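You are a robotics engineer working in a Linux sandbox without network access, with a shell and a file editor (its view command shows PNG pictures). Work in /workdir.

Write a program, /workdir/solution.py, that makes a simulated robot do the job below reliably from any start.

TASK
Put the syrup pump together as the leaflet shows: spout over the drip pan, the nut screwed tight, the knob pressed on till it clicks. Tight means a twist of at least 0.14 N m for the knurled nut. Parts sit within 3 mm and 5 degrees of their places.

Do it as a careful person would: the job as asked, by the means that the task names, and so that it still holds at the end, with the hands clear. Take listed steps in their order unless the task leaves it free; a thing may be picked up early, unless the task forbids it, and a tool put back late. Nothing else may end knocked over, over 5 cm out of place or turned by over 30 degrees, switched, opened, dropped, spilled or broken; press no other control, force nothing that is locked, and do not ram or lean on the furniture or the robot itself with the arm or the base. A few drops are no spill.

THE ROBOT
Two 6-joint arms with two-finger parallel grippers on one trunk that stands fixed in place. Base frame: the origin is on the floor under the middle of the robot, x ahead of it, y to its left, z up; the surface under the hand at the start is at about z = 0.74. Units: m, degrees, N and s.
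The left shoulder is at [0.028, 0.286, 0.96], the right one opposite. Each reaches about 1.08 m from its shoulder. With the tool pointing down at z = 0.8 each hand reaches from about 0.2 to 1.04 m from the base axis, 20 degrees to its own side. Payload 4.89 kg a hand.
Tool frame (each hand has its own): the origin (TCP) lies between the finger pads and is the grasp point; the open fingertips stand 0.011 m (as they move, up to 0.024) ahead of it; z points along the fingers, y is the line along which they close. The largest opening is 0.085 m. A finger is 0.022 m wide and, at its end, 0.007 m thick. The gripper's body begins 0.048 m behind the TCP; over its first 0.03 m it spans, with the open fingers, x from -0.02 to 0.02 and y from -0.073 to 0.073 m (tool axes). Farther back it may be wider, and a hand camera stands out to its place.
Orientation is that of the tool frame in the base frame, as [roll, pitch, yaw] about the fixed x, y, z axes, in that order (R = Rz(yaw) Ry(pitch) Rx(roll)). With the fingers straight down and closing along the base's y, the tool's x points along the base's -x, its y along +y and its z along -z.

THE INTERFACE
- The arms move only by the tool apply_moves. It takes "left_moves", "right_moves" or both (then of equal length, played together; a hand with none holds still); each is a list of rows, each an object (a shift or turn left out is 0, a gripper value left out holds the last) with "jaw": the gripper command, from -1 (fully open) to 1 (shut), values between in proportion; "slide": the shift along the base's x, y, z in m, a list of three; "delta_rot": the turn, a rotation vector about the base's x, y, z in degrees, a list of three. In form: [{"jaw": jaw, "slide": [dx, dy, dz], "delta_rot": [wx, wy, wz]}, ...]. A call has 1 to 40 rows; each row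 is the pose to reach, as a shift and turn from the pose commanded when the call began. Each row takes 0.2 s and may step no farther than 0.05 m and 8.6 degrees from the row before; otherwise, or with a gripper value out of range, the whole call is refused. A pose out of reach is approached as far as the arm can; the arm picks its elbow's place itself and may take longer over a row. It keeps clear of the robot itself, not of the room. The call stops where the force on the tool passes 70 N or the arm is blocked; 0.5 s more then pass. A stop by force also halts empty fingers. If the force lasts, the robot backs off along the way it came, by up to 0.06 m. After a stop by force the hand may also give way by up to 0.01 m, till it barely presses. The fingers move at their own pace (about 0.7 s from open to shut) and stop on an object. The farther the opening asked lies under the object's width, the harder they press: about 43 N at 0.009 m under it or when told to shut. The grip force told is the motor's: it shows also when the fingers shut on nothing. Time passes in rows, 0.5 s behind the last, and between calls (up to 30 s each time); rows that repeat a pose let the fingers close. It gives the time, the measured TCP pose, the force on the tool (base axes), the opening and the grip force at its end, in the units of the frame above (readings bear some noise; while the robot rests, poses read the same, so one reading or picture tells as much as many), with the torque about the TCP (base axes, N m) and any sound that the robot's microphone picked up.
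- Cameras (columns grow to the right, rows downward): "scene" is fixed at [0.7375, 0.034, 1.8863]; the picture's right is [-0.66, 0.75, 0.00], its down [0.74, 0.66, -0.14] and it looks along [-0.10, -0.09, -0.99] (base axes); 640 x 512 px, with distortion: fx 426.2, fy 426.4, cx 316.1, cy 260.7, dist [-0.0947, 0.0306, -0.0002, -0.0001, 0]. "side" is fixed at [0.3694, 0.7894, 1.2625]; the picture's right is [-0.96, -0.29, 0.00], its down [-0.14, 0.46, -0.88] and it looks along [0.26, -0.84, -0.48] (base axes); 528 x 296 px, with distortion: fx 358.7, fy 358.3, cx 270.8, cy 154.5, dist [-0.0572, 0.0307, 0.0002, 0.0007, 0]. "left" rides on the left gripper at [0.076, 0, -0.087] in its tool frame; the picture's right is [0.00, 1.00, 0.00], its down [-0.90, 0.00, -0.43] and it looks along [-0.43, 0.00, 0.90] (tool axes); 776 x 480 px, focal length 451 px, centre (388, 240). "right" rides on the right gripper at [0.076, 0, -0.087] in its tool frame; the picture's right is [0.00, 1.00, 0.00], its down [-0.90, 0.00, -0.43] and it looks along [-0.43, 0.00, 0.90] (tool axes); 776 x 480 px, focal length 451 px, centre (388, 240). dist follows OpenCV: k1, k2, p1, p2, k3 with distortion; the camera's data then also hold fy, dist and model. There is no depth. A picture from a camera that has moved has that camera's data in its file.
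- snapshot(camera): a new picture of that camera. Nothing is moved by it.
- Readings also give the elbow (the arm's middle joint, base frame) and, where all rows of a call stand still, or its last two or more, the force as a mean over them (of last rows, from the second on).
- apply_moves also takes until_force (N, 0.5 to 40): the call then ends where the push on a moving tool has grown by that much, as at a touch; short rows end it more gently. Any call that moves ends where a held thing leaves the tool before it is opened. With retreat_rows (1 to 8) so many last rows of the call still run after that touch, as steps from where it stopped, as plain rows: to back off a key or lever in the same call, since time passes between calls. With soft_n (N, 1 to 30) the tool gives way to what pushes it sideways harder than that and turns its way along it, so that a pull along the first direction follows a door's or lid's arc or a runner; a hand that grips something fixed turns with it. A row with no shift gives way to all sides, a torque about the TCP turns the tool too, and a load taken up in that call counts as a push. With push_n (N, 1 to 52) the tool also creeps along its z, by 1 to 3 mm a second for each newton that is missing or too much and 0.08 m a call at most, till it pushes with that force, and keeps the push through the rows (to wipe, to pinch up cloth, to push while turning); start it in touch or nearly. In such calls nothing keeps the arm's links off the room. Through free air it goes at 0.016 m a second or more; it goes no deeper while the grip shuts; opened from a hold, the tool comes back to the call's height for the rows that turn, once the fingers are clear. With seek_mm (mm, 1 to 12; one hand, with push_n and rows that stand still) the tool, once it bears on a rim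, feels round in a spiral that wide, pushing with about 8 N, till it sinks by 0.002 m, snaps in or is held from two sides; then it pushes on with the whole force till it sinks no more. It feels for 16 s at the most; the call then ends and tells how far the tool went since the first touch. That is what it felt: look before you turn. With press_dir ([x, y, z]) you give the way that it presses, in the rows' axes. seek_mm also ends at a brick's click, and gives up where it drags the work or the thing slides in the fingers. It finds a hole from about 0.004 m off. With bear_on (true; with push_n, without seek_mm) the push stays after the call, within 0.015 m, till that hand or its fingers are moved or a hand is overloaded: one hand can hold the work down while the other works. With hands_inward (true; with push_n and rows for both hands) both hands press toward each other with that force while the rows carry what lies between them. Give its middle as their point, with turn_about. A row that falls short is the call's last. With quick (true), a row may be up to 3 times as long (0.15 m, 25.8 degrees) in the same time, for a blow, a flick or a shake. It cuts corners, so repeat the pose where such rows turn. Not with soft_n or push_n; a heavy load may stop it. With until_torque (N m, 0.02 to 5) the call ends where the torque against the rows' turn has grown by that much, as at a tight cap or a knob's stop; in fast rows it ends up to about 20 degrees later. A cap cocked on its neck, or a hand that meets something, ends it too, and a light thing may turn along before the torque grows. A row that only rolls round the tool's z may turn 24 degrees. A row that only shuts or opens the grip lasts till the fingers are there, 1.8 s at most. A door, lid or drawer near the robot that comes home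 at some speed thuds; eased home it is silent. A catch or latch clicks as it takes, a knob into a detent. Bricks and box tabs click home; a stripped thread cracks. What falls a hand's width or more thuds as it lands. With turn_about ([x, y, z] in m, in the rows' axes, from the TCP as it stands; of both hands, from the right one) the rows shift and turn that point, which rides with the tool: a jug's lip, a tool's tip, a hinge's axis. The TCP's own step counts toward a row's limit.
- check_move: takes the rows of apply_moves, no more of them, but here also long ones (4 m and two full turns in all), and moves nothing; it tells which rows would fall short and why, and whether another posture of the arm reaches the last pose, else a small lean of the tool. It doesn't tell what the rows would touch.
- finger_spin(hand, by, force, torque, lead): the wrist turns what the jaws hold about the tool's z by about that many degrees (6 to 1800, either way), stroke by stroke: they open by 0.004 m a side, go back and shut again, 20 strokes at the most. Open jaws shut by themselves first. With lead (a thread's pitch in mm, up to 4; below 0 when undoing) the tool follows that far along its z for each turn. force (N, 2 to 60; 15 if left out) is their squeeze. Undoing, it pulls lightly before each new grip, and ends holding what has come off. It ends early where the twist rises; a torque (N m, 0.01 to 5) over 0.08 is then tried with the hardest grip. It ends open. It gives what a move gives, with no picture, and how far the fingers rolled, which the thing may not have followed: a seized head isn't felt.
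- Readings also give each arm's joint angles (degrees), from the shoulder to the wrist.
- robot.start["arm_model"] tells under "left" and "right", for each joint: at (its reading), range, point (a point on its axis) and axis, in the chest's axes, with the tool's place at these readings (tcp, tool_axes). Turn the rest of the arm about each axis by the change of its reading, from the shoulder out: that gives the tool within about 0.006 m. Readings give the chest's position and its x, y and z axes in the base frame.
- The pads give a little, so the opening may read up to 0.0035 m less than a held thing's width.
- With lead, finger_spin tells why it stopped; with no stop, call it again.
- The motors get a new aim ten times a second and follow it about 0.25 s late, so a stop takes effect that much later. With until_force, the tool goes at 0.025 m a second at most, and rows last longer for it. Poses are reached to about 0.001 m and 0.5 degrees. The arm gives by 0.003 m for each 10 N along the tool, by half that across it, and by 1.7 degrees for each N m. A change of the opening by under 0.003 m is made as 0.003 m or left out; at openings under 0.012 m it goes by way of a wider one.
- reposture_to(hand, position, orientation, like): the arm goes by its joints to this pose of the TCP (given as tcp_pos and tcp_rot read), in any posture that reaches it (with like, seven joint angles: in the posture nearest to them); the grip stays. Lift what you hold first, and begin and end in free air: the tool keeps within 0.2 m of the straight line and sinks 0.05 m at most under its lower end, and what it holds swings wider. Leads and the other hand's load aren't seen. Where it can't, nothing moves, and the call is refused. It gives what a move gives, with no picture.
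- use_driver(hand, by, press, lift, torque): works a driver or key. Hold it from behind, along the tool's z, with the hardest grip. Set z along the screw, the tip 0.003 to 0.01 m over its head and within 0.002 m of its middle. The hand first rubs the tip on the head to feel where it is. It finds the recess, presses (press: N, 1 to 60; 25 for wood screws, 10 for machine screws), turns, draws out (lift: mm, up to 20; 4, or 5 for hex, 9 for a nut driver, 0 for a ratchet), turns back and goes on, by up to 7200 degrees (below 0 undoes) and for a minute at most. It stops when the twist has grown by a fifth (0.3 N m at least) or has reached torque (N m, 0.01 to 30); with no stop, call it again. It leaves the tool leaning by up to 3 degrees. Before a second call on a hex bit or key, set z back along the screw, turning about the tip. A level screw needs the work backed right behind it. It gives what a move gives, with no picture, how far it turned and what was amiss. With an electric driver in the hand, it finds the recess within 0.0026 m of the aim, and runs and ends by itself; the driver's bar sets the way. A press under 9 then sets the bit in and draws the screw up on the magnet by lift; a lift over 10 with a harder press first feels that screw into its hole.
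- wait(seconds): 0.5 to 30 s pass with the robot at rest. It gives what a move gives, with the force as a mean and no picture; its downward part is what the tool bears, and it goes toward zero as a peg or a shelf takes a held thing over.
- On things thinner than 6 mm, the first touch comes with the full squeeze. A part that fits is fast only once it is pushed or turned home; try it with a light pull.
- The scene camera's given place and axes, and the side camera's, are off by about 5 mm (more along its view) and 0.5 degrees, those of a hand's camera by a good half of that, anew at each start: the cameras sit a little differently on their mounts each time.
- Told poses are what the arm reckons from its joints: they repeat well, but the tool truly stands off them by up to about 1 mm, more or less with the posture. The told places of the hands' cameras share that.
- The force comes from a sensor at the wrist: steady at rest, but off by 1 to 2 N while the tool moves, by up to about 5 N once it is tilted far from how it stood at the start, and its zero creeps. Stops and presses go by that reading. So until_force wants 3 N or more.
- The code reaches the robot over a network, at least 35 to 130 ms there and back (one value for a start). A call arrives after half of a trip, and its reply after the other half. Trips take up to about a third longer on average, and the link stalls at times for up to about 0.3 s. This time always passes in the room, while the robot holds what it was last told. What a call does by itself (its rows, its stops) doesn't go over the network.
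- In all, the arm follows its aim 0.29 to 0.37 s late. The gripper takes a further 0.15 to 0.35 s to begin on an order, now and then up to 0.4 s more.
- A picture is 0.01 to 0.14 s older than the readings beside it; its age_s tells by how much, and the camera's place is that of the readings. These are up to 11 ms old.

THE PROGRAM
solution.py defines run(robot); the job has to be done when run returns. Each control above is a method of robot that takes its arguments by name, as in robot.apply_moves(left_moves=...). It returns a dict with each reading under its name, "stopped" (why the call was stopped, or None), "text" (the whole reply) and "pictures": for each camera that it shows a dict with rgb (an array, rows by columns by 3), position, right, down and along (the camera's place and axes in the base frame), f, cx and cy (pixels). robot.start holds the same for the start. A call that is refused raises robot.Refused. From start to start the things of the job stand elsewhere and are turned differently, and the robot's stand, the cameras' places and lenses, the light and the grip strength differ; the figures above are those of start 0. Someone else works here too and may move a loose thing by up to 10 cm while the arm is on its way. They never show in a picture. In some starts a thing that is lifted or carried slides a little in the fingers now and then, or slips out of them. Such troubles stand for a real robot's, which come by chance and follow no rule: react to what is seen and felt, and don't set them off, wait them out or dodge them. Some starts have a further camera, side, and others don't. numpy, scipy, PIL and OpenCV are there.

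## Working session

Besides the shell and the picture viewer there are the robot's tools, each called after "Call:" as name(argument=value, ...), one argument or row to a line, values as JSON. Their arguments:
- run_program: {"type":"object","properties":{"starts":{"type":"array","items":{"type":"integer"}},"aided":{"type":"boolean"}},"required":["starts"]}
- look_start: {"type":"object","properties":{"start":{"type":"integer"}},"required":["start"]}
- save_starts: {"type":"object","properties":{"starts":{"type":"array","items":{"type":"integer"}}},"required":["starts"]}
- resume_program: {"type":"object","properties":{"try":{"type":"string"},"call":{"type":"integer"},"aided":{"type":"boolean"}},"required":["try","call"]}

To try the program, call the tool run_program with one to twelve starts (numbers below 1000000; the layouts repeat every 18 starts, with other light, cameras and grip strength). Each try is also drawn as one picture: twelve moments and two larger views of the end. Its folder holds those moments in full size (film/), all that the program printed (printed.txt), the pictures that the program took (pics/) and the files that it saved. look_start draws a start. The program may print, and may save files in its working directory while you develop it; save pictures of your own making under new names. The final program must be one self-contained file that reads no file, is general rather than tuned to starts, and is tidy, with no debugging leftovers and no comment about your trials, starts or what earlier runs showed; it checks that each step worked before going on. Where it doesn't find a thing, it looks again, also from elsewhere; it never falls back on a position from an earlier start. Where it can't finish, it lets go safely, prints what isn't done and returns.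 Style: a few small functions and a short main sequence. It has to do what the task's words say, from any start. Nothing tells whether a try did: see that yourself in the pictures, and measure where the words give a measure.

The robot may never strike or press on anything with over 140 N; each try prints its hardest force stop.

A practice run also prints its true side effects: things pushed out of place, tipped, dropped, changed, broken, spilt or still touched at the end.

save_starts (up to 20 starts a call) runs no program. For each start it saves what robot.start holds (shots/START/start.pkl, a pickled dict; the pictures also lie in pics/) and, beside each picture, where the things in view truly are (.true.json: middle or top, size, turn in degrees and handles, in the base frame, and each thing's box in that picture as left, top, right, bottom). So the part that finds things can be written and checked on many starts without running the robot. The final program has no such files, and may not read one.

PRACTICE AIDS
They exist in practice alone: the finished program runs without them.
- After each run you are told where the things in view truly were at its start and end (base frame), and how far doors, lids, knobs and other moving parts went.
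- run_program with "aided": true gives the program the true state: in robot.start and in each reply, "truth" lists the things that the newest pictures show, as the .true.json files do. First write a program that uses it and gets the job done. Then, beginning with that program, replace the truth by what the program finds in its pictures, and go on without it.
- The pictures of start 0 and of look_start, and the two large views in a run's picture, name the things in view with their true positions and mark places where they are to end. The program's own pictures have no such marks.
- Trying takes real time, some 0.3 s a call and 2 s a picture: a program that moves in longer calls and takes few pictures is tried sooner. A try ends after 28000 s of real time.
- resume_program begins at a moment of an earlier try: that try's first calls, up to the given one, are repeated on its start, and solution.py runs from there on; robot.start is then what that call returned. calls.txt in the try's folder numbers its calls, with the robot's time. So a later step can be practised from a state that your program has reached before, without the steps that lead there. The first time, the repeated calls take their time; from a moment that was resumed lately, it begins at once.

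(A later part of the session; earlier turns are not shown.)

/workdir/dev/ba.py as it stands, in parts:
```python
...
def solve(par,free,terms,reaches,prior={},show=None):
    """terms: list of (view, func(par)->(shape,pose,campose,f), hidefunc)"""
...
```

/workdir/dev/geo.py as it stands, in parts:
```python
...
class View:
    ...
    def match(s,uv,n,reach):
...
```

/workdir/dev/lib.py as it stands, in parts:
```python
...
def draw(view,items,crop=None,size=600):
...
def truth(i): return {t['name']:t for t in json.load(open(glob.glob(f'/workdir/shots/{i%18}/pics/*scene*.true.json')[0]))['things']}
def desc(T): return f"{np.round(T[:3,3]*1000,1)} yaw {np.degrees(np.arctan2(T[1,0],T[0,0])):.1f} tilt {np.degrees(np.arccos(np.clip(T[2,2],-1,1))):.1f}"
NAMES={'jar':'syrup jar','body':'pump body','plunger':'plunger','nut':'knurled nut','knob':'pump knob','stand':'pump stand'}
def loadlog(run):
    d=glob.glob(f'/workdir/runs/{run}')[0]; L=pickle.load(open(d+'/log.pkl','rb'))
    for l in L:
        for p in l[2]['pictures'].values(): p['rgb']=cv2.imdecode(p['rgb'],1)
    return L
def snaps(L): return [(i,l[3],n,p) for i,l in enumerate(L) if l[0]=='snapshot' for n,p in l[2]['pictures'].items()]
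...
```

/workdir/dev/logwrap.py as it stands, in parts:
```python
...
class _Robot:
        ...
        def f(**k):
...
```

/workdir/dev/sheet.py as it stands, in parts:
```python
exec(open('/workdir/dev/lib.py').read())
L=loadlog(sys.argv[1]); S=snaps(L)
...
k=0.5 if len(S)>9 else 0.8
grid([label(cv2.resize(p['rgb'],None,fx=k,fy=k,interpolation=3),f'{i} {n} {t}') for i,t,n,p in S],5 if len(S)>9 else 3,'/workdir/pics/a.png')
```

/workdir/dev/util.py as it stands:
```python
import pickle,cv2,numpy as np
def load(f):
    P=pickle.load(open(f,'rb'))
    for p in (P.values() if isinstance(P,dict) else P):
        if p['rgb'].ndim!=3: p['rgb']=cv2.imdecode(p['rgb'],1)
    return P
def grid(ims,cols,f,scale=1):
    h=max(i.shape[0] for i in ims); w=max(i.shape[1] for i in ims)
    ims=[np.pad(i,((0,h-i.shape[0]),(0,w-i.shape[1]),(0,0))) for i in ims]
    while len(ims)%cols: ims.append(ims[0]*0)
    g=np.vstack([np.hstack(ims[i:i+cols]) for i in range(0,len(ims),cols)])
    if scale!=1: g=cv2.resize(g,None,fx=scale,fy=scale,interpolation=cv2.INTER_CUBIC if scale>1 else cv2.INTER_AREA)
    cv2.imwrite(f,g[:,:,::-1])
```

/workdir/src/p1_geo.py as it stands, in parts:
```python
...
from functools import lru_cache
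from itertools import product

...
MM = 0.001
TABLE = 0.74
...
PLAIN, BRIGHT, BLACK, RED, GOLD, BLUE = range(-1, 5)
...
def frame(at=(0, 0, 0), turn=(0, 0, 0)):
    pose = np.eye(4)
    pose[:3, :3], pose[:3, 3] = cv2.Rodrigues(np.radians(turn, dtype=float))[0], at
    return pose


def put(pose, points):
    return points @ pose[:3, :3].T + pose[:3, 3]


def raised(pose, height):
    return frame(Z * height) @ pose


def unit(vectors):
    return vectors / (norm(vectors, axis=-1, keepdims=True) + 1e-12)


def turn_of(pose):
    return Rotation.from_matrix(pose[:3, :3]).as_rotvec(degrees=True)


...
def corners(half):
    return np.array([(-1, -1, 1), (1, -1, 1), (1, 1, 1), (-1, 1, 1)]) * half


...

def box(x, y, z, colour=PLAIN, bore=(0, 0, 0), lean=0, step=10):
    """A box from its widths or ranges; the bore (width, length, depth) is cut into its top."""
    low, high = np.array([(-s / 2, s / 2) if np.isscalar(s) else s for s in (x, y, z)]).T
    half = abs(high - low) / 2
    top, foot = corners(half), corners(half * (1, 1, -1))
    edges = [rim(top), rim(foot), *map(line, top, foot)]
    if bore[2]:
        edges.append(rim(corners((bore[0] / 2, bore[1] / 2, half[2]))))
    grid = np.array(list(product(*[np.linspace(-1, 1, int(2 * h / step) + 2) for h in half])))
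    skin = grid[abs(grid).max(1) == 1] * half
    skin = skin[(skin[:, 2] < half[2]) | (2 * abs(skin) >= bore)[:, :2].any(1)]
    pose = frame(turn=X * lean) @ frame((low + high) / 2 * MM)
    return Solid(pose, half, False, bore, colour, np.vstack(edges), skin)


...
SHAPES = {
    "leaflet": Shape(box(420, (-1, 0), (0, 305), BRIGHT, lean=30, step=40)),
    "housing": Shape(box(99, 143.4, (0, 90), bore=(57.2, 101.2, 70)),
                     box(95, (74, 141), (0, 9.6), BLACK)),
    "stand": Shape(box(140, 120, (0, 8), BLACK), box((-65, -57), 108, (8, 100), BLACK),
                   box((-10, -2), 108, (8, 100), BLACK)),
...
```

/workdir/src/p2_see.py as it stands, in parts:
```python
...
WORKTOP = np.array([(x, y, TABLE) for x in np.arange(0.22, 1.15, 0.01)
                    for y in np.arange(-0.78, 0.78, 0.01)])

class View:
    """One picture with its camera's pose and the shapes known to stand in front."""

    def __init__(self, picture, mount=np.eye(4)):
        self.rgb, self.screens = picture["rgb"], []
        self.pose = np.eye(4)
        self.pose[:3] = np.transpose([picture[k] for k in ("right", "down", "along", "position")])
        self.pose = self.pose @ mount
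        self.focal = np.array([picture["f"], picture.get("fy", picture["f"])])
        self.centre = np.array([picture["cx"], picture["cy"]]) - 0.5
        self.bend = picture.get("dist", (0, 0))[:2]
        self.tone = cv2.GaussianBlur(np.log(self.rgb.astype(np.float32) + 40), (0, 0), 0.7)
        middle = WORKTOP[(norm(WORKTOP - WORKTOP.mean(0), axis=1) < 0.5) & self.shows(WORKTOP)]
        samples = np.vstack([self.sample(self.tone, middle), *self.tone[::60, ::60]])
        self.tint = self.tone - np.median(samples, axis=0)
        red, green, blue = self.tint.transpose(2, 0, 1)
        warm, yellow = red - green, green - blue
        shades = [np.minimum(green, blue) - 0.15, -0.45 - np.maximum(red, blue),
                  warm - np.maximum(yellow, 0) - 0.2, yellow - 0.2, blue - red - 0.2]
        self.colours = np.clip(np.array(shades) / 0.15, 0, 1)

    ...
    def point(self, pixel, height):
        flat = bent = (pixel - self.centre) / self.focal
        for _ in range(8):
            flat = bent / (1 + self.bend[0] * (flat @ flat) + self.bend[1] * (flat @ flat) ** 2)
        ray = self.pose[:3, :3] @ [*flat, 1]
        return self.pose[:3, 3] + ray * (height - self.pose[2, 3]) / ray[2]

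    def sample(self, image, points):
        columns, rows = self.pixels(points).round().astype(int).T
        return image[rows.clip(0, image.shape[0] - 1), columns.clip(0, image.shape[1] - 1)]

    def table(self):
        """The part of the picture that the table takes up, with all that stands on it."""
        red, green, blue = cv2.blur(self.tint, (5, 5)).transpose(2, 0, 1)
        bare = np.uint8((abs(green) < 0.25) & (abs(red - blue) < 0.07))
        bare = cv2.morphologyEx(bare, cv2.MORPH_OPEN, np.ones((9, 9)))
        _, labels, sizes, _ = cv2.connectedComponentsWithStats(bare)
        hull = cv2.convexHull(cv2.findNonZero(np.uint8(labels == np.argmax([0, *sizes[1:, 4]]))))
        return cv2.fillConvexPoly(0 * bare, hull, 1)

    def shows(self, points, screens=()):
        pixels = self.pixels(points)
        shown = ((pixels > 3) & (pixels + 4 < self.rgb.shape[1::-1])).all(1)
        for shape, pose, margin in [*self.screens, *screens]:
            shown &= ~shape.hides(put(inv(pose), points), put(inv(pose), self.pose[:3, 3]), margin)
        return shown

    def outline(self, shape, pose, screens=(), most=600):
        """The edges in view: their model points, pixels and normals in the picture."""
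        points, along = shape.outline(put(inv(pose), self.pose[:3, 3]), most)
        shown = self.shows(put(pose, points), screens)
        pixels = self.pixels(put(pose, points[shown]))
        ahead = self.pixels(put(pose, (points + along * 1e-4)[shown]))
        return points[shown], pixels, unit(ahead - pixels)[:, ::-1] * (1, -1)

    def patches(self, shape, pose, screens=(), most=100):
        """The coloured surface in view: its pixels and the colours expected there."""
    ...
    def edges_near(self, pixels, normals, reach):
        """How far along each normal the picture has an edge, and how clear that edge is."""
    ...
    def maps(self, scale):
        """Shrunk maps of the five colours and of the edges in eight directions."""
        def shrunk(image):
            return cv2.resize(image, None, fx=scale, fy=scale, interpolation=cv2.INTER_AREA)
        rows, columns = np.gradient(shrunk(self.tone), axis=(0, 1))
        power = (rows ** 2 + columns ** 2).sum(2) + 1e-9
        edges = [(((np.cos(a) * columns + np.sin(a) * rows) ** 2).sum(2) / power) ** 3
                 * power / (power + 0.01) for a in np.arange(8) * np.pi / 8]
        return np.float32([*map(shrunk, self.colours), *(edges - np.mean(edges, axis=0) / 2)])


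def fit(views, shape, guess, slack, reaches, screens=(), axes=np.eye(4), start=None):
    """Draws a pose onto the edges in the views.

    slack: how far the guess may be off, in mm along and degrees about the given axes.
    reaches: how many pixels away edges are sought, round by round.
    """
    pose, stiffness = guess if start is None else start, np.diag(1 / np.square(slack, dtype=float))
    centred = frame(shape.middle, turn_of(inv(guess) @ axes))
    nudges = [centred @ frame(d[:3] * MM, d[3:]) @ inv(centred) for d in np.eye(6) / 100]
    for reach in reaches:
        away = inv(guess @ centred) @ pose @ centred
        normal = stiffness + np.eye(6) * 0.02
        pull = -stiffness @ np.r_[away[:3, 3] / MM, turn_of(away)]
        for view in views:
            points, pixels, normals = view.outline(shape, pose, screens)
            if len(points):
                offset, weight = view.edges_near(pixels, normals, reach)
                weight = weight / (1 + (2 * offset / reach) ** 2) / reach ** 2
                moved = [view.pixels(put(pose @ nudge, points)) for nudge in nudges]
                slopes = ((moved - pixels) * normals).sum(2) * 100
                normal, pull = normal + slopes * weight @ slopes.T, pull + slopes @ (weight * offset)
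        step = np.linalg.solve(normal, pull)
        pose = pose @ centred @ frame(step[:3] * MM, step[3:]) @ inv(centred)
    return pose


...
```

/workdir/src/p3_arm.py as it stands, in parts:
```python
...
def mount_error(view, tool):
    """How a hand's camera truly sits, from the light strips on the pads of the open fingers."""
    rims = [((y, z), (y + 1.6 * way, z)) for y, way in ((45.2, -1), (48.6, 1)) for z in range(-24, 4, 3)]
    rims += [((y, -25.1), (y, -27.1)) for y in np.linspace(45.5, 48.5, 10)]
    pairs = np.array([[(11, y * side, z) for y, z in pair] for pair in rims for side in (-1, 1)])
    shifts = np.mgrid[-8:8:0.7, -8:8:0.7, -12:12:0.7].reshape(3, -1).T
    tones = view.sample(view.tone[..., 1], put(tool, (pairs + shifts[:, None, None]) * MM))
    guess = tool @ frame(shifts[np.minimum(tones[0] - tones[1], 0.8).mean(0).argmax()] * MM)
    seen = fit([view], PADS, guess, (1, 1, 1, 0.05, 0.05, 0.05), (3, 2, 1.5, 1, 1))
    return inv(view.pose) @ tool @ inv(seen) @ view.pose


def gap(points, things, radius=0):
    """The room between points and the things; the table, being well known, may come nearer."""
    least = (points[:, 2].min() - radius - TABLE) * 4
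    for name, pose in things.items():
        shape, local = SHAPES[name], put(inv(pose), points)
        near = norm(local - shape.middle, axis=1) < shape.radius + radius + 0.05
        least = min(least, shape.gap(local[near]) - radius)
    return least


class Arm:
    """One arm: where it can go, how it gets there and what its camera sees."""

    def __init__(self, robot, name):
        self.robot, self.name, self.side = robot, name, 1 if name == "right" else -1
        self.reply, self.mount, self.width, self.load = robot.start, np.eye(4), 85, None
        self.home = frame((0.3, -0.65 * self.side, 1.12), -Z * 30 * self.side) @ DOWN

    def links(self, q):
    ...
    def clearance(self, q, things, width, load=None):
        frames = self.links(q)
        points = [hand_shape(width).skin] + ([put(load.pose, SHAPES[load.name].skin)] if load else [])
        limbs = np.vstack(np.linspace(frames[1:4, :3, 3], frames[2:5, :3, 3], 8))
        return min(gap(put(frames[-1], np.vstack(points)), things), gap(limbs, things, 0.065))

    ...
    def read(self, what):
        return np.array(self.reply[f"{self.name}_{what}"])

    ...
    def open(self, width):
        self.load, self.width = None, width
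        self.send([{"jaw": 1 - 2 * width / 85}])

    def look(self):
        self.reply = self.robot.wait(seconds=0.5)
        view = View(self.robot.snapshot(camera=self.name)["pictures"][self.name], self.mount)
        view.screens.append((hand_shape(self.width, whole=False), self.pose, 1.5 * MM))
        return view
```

View /workdir/pics/f_body.png

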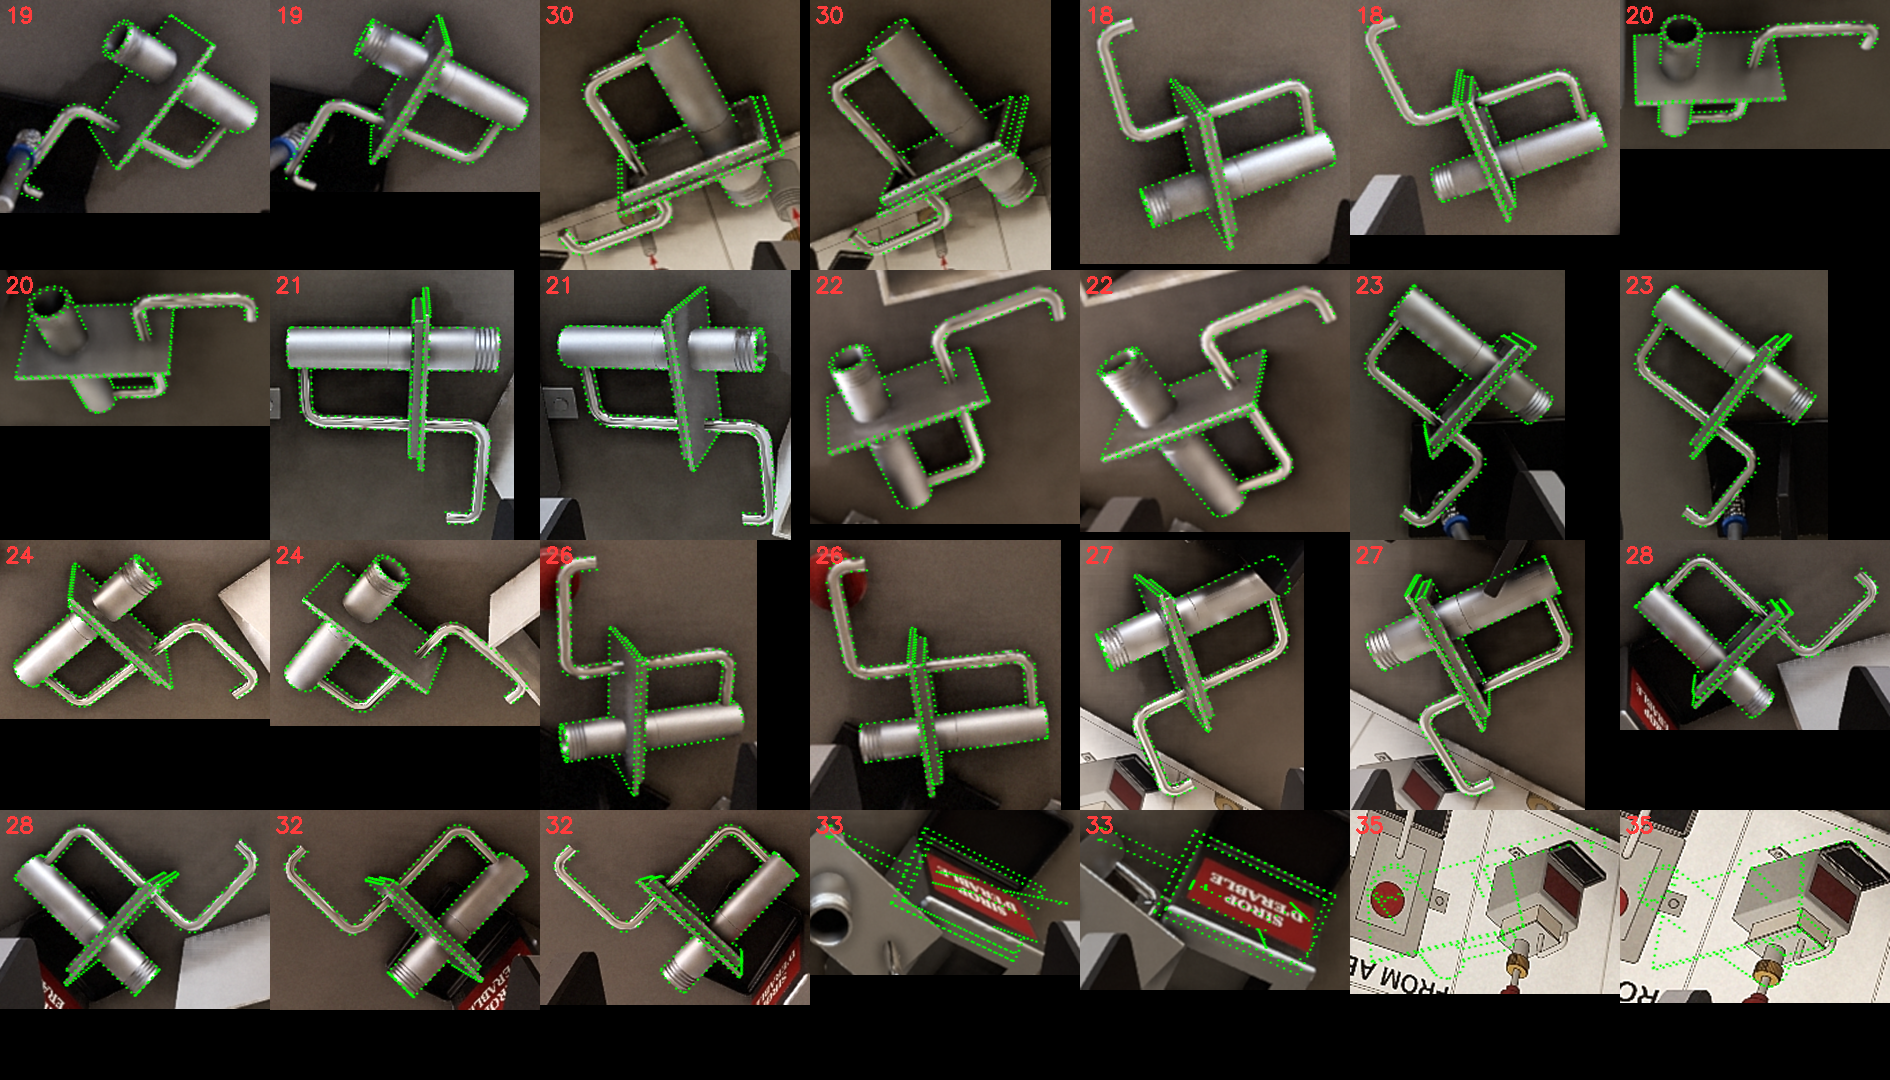

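```bash
cd /workdir && python3 - <<'E'
s=open('src/p1_geo.py').read()
s=s.replace("bore=(0, 0, 0), lean=0, step=10):","bore=(0, 0, 0), lean=0, bevel=0, step=10):")
s=s.replace("top, foot = corners(half), corners","top, foot = corners(half - Z * bevel), corners")
s=s.replace("box(99, 143.4, (0, 90), bore=(57.2, 101.2, 70))","box(98.8, 143, (0, 90), bore=(57.2, 101.2, 70), bevel=2.4)")
open('src/p1_geo.py','w').write(s)
s=open('src/p2_see.py').read()
s=s[:s.index('def fit(')]+'''def fit(views, shape, guess, slack, reaches, screens=(), axes=np.eye(4), start=np.zeros(6)):
    """Draws a pose onto the edges in the views.

    slack: how far the guess may be off, in mm along and in degrees about the given axes.
    reaches: how many pixels away edges are sought, round by round.
    """
    centred = frame(shape.middle, turn_of(inv(guess) @ axes))

    def posed(away):
        return guess @ centred @ frame((away * slack)[:3] * MM, (away * slack)[3:]) @ inv(centred)

    away = start
    for reach in reaches:
        pose, nudged = posed(away), [posed(away + nudge) for nudge in np.eye(6) / 100]
        normal, pull = np.eye(6), -away
        for view in views:
            points, pixels, normals = view.outline(shape, pose, screens)
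            if len(points):
                offset, weight = view.edges_near(pixels, normals, reach)
                weight = weight / (1 + (2 * offset / reach) ** 2) / (3 * reach)
                slopes = (([view.pixels(put(p, points)) for p in nudged] - pixels) * normals).sum(2) * 100
                normal, pull = normal + slopes * weight @ slopes.T, pull + slopes @ (weight * offset)
        away = away + np.linalg.solve(normal + np.eye(6), pull)
    return judge(views, shape, posed(away), screens, away @ away)


def judge(views, shape, pose, screens=(), doubt=0):
    """How well the views bear a pose out: by all that it explains, and by its share of edges."""
    edges, colours = [0.0] * 10, [0.0]
    for view in views:
        _, pixels, normals = view.outline(shape, pose, screens)
        if len(pixels):
            edges.extend(view.edges_near(pixels, normals, 1.2)[1])
        pixels, expected = view.patches(shape, pose, screens)
        columns, rows = pixels.round().astype(int).T
        colours.extend(view.colours[expected, rows, columns])
    share = np.mean(edges)
    return Match((share - 0.25 - doubt / 300) * len(edges) ** 0.5, share, np.mean(colours), pose)


def best_of(matches):
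    return max(matches, key=lambda match: match.score)


def refit(views, shape, guess, slack, screens=(), axes=np.eye(4)):
    """The best of several fits that start round the guess."""
    starts = [np.zeros(6), *np.random.default_rng(0).normal(size=(15, 6))]
    return best_of(fit(views, shape, guess, slack, (8, 6, 4, 3, 2, 1.5, 1, 1), screens, axes, start)
                   for start in starts)


def resting(shape, turn, spot):
    pose = frame(spot - put(turn, shape.middle)) @ turn
    return raised(pose, TABLE - put(pose, shape.skin)[:, 2].min())


def search(view, shape, spot, tried, radius):
    """Slides the shape, turned each way, round a spot in the picture; the best poses first."""
    pixel = norm(spot - view.pose[:3, 3]) / view.focal[0]
    scale = min(1.0, pixel / (shape.radius / 25))
    reach = int(radius / pixel * scale)
    maps = np.pad(view.maps(scale), [(0, 0), (reach, reach + 2), (reach, reach + 2)])
    windows, found = sliding_window_view(maps, (2 * reach + 1,) * 2, (1, 2)), []
    for pose in (resting(shape, turn, spot) for turn in tried):
        _, pixels, normals = view.outline(shape, pose, most=250)
        ways = np.round(np.arctan2(normals[:, 1], normals[:, 0]) * 8 / np.pi).astype(int) % 8
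        score = 0
        for at, channels, weight in ((pixels, 5 + ways, 1), (*view.patches(shape, pose), 0.3)):
            columns, rows = ((at + 0.5) * scale).astype(int).T
            score = score + windows[channels, rows, columns].sum(0) * weight / (len(at) + 20)
        middle = put(pose, shape.middle)
        peak = np.array(np.unravel_index(score.argmax(), score.shape))[::-1] - reach
        place = view.point(view.pixels(middle) + peak / scale, middle[2])
        found.append((score.max(), frame(place - middle) @ pose))
    return [pose for _, pose in sorted(found, key=lambda f: -f[0])]


def turns(headings, tilts=(0,), spins=(0,)):
    return [frame(turn=Z * heading) @ frame(turn=Y * tilt) @ frame(turn=Z * spin)
            for heading, tilt, spin in product(headings, tilts, spins) if tilt % 180 or not spin]


ANY_TURN = [turn for tilt in range(0, 181, 15) for turn in turns(
    range(0, 360, 15), [tilt], np.arange(0, 360, 360 / (1 + round(23 * np.sin(np.radians(tilt))))))]
LEVEL, LOOSE = (10, 10, 1, 0.2, 0.2, 5), (8, 8, 8, 8, 8, 8)
Look = namedtuple("Look", "colour slack turns")
LOOKS = {
    "leaflet": Look(BRIGHT, LEVEL, turns(range(54, 127, 3))),
    "housing": Look(BLACK, (10, 10, 1, 0.02, 0.02, 5), turns(range(45, 136, 5))),
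    "stand": Look(BLACK, LEVEL, turns(range(0, 360, 6))),
    "jar": Look(BRIGHT, LEVEL, turns(range(0, 360, 8), (0, 90, 180), (0, 90))),
    "body": Look(BRIGHT, LOOSE, turns(range(0, 360, 10), (0, 79), (0, 180))),
    "plunger": Look(BLUE, LOOSE, turns(range(0, 360, 10), (3, 93))),
    "nut": Look(GOLD, LEVEL, turns([0], (0, 180)) + turns(range(0, 360, 20), [90])),
    "knob": Look(RED, LEVEL, turns([0], (0, 180)) + turns(range(0, 360, 20), [58])),
}


def without(things, *names):
    return {name: pose for name, pose in things.items() if name not in names}


def screens_of(things):
    return [(SHAPES[name], pose, -MM) for name, pose in things.items()]


def gap(points, things, radius=0):
    """The room between balls round the points and the things."""
    least = 1
    for name, pose in things.items():
        shape, local = SHAPES[name], put(inv(pose), points)
        near = norm(local - shape.middle, axis=1) < shape.radius + radius + 0.05
        least = min(least, shape.gap(local[near]) - radius)
    return least


def spots(view, name, things):
    """The places on the table that have most of a thing's colour, other things left aside."""
    shape, level = SHAPES[name], WORKTOP + Z * max(SHAPES[name].middle[2], 0.02)
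    colour = view.colours[LOOKS[name].colour] * view.table()
    for other, pose in things.items():
        if other in ("leaflet", "housing") or LOOKS[other].colour == LOOKS[name].colour:
            hull = cv2.convexHull(np.int32(view.pixels(put(pose, SHAPES[other].skin))))
            cv2.polylines(cv2.fillConvexPoly(colour, hull, 0), [hull], True, 0, 5)
    size = shape.radius * view.focal[0] / (view.pose[2, 3] - TABLE)
    amount = view.sample(cv2.GaussianBlur(colour, (0, 0), size / 4), level) * view.shows(level)
    found = []
    while len(found) < 4 and amount.max() > 0.002:
        found.append(level[amount.argmax()])
        amount[norm(level - found[-1], axis=1) < min(shape.radius, 0.1) + 0.02] = 0
    return found


def identify(views, name, spot, things, tried, radius, reaches, count):
    """The best match for a thing near a spot, among poses that the other things leave room for."""
    shape, matches = SHAPES[name], [Match(0, 0, 0, frame(spot))]
    for view in views:
        rough = (pose for pose in search(view, shape, spot, tried, radius)
                 if gap(put(pose, shape.skin), things) > -0.02)
        matches += [fit(views, shape, pose, LOOKS[name].slack, reaches, screens_of(things))
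                    for pose in islice(rough, count)]
    return best_of(matches)
'''
s=s.replace('class View:','Match = namedtuple("Match", "score share colour pose")\n\n\nclass View:').replace('0.01)])\n\n\nMatch','0.01)])\nMatch')
open('src/p2_see.py','w').write(s)
s=open('src/p1_geo.py').read().replace("import product","import islice, product"); open('src/p1_geo.py','w').write(s)
s=open('src/p3_arm.py').read()
s=s[:s.index('def gap(')]+s[s.index('class Arm'):]
s=s.replace('''        return min(gap(put(frames[-1], np.vstack(points)), things), gap(limbs, things, 0.065))''','''        points = put(frames[-1], np.vstack(points))
        over_table = min(points[:, 2].min(), limbs[:, 2].min() - 0.08) - TABLE
        return min(gap(points, things), gap(limbs, things, 0.065), 4 * over_table)''')
s=s.replace("(3, 2, 1.5, 1, 1))\n","(3, 2, 1.5, 1, 1)).pose\n")
open('src/p3_arm.py','w').write(s)
E
cat > /tmp/t6.py <<'E'
exec(open('/workdir/dev/lib.py').read())
def job(a):
    d,own=a; ims=[]
    L=loadlog(d); S=snaps(L); v=View(S[2][3] if own else pickle.load(open(f'shots/{int(d[-2:])%18}/start.pkl','rb'))['pictures']['scene']); th={}; tr=truth(int(d[-2:]))
    for n in ['leaflet','housing','stand','jar']:
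        th[n]=best_of(identify([v],n,put(m.pose,SHAPES[n].middle),th,LOOKS[n].turns,.02,(3,2,1.5,1),3) for m in (identify([v],n,s,th,LOOKS[n].turns,.12,(3,2,1.5,1),3) for s in spots(v,n,th))).pose
    n='body'; C=np.array(tr['pump body']['centre'])
    for s in (spots(v,n,th) if own else [C+.03]):
      for tried in(LOOKS[n].turns,ANY_TURN):
        t=time.time(); m=identify([v],n,s,th,tried,.1,(3,2,1.5,1),40); print(d,own,s,np.round(m[:3],2),(put(m.pose,SHAPES[n].middle)-C)*1000,desc(m.pose),round(time.time()-t))
      ims.append(draw(v,[(SHAPES[n],m.pose)],40,400))
    return ims
from multiprocessing import Pool
grid(sum(Pool(2).map(job,[('013_start33',1),('013_start35',1),('013_start33',0),('013_start35',0)]),[]),5,'pics/a.png')
E
export OMP_NUM_THREADS=1 OPENBLAS_NUM_THREADS=1; time python3 /tmp/t6.py
```

```text
013_start35 1 [ 0.49 -0.69  0.76] [0 0 0] [-344.    -524.123  -66.198] [ 490. -690.  760.] yaw 0.0 tilt 0.0 1
013_start35 1 [ 0.49 -0.69  0.76] [0 0 0] [-344.    -524.123  -66.198] [ 490. -690.  760.] yaw 0.0 tilt 0.0 9
013_start35 1 [ 0.87 -0.16  0.76] [4.61 0.52 0.19] [101.479   8.973 -40.928] [ 906.  -146.7  767.2] yaw -69.3 tilt 82.2 1
013_start35 1 [ 0.87 -0.16  0.76] [6.47 0.6  0.66] [ 75.539  -8.943 -19.593] [ 912.4 -154.9  821.4] yaw -79.3 tilt 60.3 10
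013_start35 1 [ 0.6  -0.64  0.76] [0 0 0] [-234.    -474.123  -66.198] [ 600. -640.  760.] yaw 0.0 tilt 0.0 1
013_start35 1 [ 0.6  -0.64  0.76] [0 0 0] [-234.    -474.123  -66.198] [ 600. -640.  760.] yaw 0.0 tilt 0.0 9
013_start35 1 [ 0.79 -0.3   0.76] [3.22 0.44 0.07] [ -4.701 -58.655 -41.3  ] [ 864.  -187.9  768.7] yaw 69.0 tilt 80.9 1
013_start35 1 [ 0.79 -0.3   0.76] [4.66 0.55 0.36] [  4.037 -49.979  -3.229] [ 834.5 -172.6  836.5] yaw -35.3 tilt 72.7 10
013_start33 0 [ 0.767 -0.099  0.851] [5.78 0.66 0.21] [ -6.995 -13.501 -13.366] [ 723.1 -171.3  827.3] yaw -11.9 tilt 2.6 1
013_start33 0 [ 0.767 -0.099  0.851] [6.6  0.74 0.44] [  1.263 -18.447 -19.344] [ 726.8 -173.3  823.1] yaw -14.8 tilt 12.9 10
013_start33 1 [ 0.72 -0.18  0.76] [5.95 0.68 0.39] [ -7.235   4.346 -15.419] [ 720.1 -152.7  825. ] yaw -16.7 tilt 3.6 1
013_start33 1 [ 0.72 -0.18  0.76] [6.17 0.7  0.41] [ -1.97    0.01  -19.521] [ 722.7 -153.9  823.6] yaw -18.5 tilt 11.5 10
013_start33 1 [ 0.67 -0.7   0.76] [1.01 0.34 0.22] [-107.953 -571.077  -17.681] [ 658.5 -698.1  823.1] yaw 92.2 tilt 2.8 1
013_start33 1 [ 0.67 -0.7   0.76] [1.54 0.38 0.46] [-108.98  -575.859  -14.452] [ 658.2 -699.7  824.5] yaw 90.1 tilt 15.7 10
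013_start33 1 [ 0.82 -0.29  0.76] [3.36 0.47 0.  ] [ 47.778 -92.262 -54.572] [ 814.4 -240.7  769.5] yaw 100.4 tilt 83.0 1
013_start33 1 [ 0.82 -0.29  0.76] [4.96 0.56 0.  ] [  36.515 -130.833  -12.538] [ 784.8 -260.8  842.1] yaw -103.8 tilt 75.7 10
013_start33 1 [ 0.81 -0.71  0.76] [0.86 0.34 0.  ] [   6.407 -619.77   -15.419] [ 743.9 -718.6  824.3] yaw -179.9 tilt 2.0 1
013_start33 1 [ 0.81 -0.71  0.76] [1.01 0.34 0.11] [  12.36  -592.015  -38.865] [ 749.  -705.1  813.9] yaw -89.0 tilt 60.9 9
013_start35 0 [ 0.864 -0.106  0.837] [5.77 0.57 0.31] [  9.403  -4.412 -41.103] [ 873.2 -159.6  768.8] yaw 78.8 tilt 77.8 1
013_start35 0 [ 0.864 -0.106  0.837] [7.19 0.65 0.38] [-8.049  8.667 10.548] [ 836.6 -153.2  795.6] yaw 6.4 tilt 74.5 10
real	1m4.391s
user	2m5.121s
sys	0m0.534s
```

View /workdir/pics/a.png

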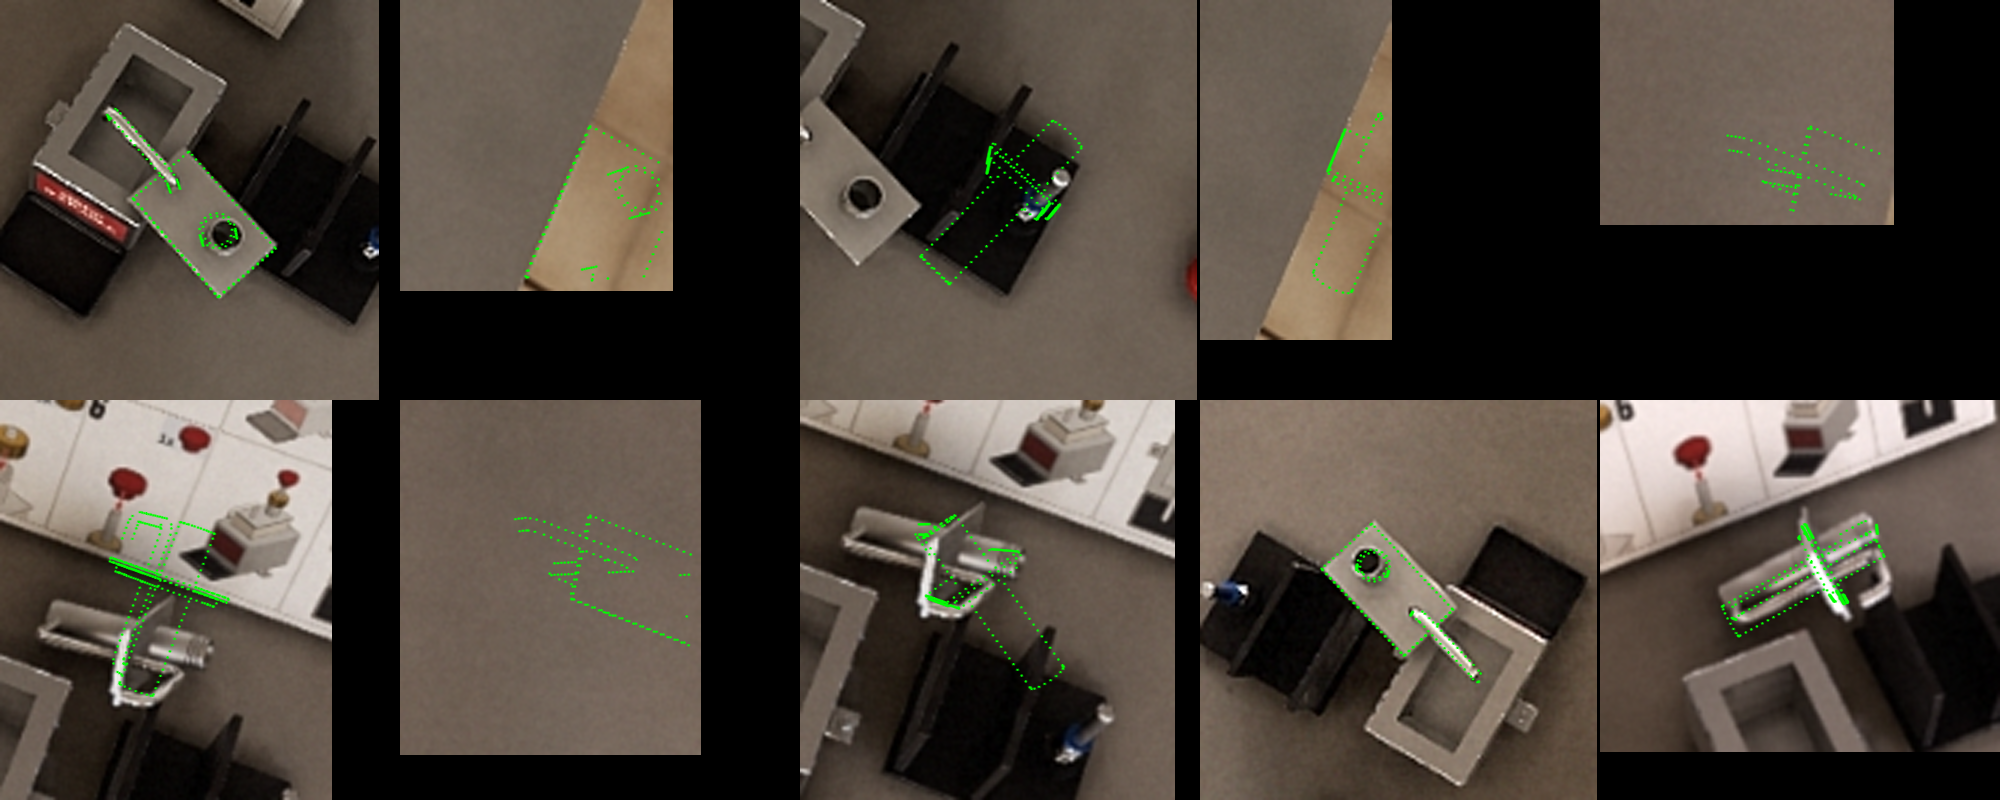

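```bash
cd /workdir && python3 - <<'E'
s=open('src/p2_see.py').read()
s=s.replace('''        points, along = shape.outline(put(inv(pose), self.pose[:3, 3]), most)
        shown = self.shows(put(pose, points), screens)
        pixels = self.pixels(put(pose, points[shown]))
        ahead = self.pixels(put(pose, (points + along * 1e-4)[shown]))
        return points[shown], pixels, unit(ahead - pixels)[:, ::-1] * (1, -1)
''','''        eye = put(inv(pose), self.pose[:3, 3])
        points, along = shape.outline(eye, most)
        pixels, ahead = self.pixels(put(pose, np.array([points, points + along * 1e-4])))
        cells = np.round(pixels / max(2, 1.5 * MM * self.focal[0] / norm(eye))) @ (1, 10000)
        kept = np.unique(cells, return_index=True)[1]
        kept = kept[self.shows(put(pose, points[kept]), screens)]
        return points[kept], pixels[kept], unit(ahead - pixels)[kept, ::-1] * (1, -1)
''')
s=s.replace("return cv2.fillConvexPoly(0 * bare, hull, 1)",'''return cv2.erode(cv2.fillConvexPoly(0 * bare, hull, 1), np.ones((7, 7)))

    def beside(self, shape, pose):
        """The part of the picture that a thing leaves free."""
        hull = cv2.convexHull(np.int32(self.pixels(put(pose, shape.skin))))
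        free = cv2.fillConvexPoly(np.ones(self.rgb.shape[:2], np.float32), hull, 0)
        return cv2.erode(free, np.ones((7, 7)))''')
s=s.replace('''            hull = cv2.convexHull(np.int32(view.pixels(put(pose, SHAPES[other].skin))))
            cv2.polylines(cv2.fillConvexPoly(colour, hull, 0), [hull], True, 0, 5)
''','''            colour *= view.beside(SHAPES[other], pose)
''')
s=s.replace('''        self.colours = np.clip(''','''        self.trust = np.ones_like(red)
        self.colours = np.clip(''')
s=s.replace("return np.float32([*map(shrunk, self.colours), *(edges - np.mean(edges, axis=0) / 2)])","edges = edges - np.mean(edges, axis=0) / 2\n        return np.float32([*map(shrunk, self.colours), *edges]) * shrunk(self.trust)")
s=s.replace('''    edges, colours = [0.0] * 10, [0.0]
    for view in views:
        _, pixels, normals = view.outline(shape, pose, screens)
        if len(pixels):
            edges.extend(view.edges_near(pixels, normals, 1.2)[1])
''','''    edges, trust, colours = [0.0] * 10, [1.0] * 10, [0.0]
    for view in views:
        points, pixels, normals = view.outline(shape, pose, screens)
        if len(points):
            edges.extend(view.edges_near(pixels, normals, 1.2)[1])
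            trust.extend(view.sample(view.trust, put(pose, points)))
''')
s=s.replace('''    share = np.mean(edges)
    return Match((share - 0.25 - doubt / 300) * len(edges) ** 0.5, share, np.mean(colours), pose)''','''    score = np.mean(np.multiply(edges, trust)) + np.mean(colours) / 5 - 0.3 - doubt / 300
    return Match(score * len(edges) ** 0.5, np.mean(edges), np.mean(colours), pose)''')
s=s.replace('''    for view in views:
        rough =''','''    for view in views:
        if "leaflet" in things:
            view.trust = 0.5 + view.beside(SHAPES["leaflet"], things["leaflet"]) / 2
        rough =''')
open('src/p2_see.py','w').write(s)
E
export OMP_NUM_THREADS=1 OPENBLAS_NUM_THREADS=1; time python3 /tmp/t6.py
```

```text
013_start33 1 [ 0.72 -0.18  0.76] [4.67 0.63 0.38] [ -7.261   4.828 -15.137] [ 720.  -152.6  824.7] yaw -16.6 tilt 3.7 1
013_start33 1 [ 0.72 -0.18  0.76] [5.09 0.68 0.41] [ -1.046  -0.898 -19.735] [ 723.5 -154.9  823.2] yaw -18.2 tilt 12.3 8
013_start33 1 [ 0.82 -0.29  0.76] [1.4  0.41 0.  ] [112.925 -91.982 -56.387] [ 820.1 -240.2  766.5] yaw -83.9 tilt 83.5 1
013_start33 1 [ 0.82 -0.29  0.76] [2.44 0.51 0.  ] [  10.638 -133.774  -22.735] [ 770.7 -264.8  825.2] yaw 91.5 tilt 17.8 8
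013_start33 1 [ 0.81 -0.1   0.76] [4.96 0.64 0.47] [ -7.375   4.537 -15.574] [ 719.9 -153.4  823.5] yaw -16.5 tilt 4.1 1
013_start33 1 [ 0.81 -0.1   0.76] [5.81 0.71 0.4 ] [-8.357  8.334  0.475] [ 718.3 -151.6  835.6] yaw -15.7 tilt 11.0 8
013_start33 0 [ 0.767 -0.099  0.851] [3.87 0.63 0.21] [ -7.202 -13.852 -14.701] [ 723.1 -171.6  826. ] yaw -11.7 tilt 2.5 1
013_start33 0 [ 0.767 -0.099  0.851] [4.83 0.67 0.4 ] [  1.509 -18.968 -19.556] [ 726.6 -173.5  823.1] yaw -15.4 tilt 13.7 8
013_start35 1 [ 0.87 -0.16  0.76] [3.5  0.52 0.17] [ 34.512   5.18  -41.1  ] [ 898.4 -150.   766.6] yaw 62.6 tilt 79.5 1
013_start35 1 [ 0.87 -0.16  0.76] [5.92 0.66 0.33] [13.275  0.097 -0.489] [ 869.1 -159.9  792. ] yaw 15.6 tilt 74.7 8
013_start35 1 [ 0.48 -0.67  0.76] [0 0 0] [-354.    -504.123  -66.198] [ 480. -670.  760.] yaw 0.0 tilt 0.0 1
013_start35 1 [ 0.48 -0.67  0.76] [0 0 0] [-354.    -504.123  -66.198] [ 480. -670.  760.] yaw 0.0 tilt 0.0 8
013_start35 1 [ 0.6  -0.66  0.76] [0 0 0] [-234.    -494.123  -66.198] [ 600. -660.  760.] yaw 0.0 tilt 0.0 1
013_start35 1 [ 0.6  -0.66  0.76] [0 0 0] [-234.    -494.123  -66.198] [ 600. -660.  760.] yaw 0.0 tilt 0.0 8
013_start35 1 [ 0.79 -0.3   0.76] [2.11 0.43 0.17] [-25.034 -69.378  -2.128] [ 827.5 -182.7  825. ] yaw 140.7 tilt 1.8 1
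013_start35 1 [ 0.79 -0.3   0.76] [2.73 0.42 0.32] [ -6.889 -74.2    21.316] [ 836.8 -204.4  794.6] yaw -25.5 tilt 137.0 8
013_start35 0 [ 0.864 -0.106  0.837] [4.8  0.61 0.33] [  9.654  -2.643 -41.805] [ 873.3 -157.9  768.2] yaw 80.4 tilt 78.1 1
013_start35 0 [ 0.864 -0.106  0.837] [7.22 0.77 0.33] [-13.016   7.382  -0.571] [ 842.  -153.5  792.4] yaw 15.2 tilt 73.4 8
real	0m53.140s
user	1m37.012s
sys	0m0.451s
```

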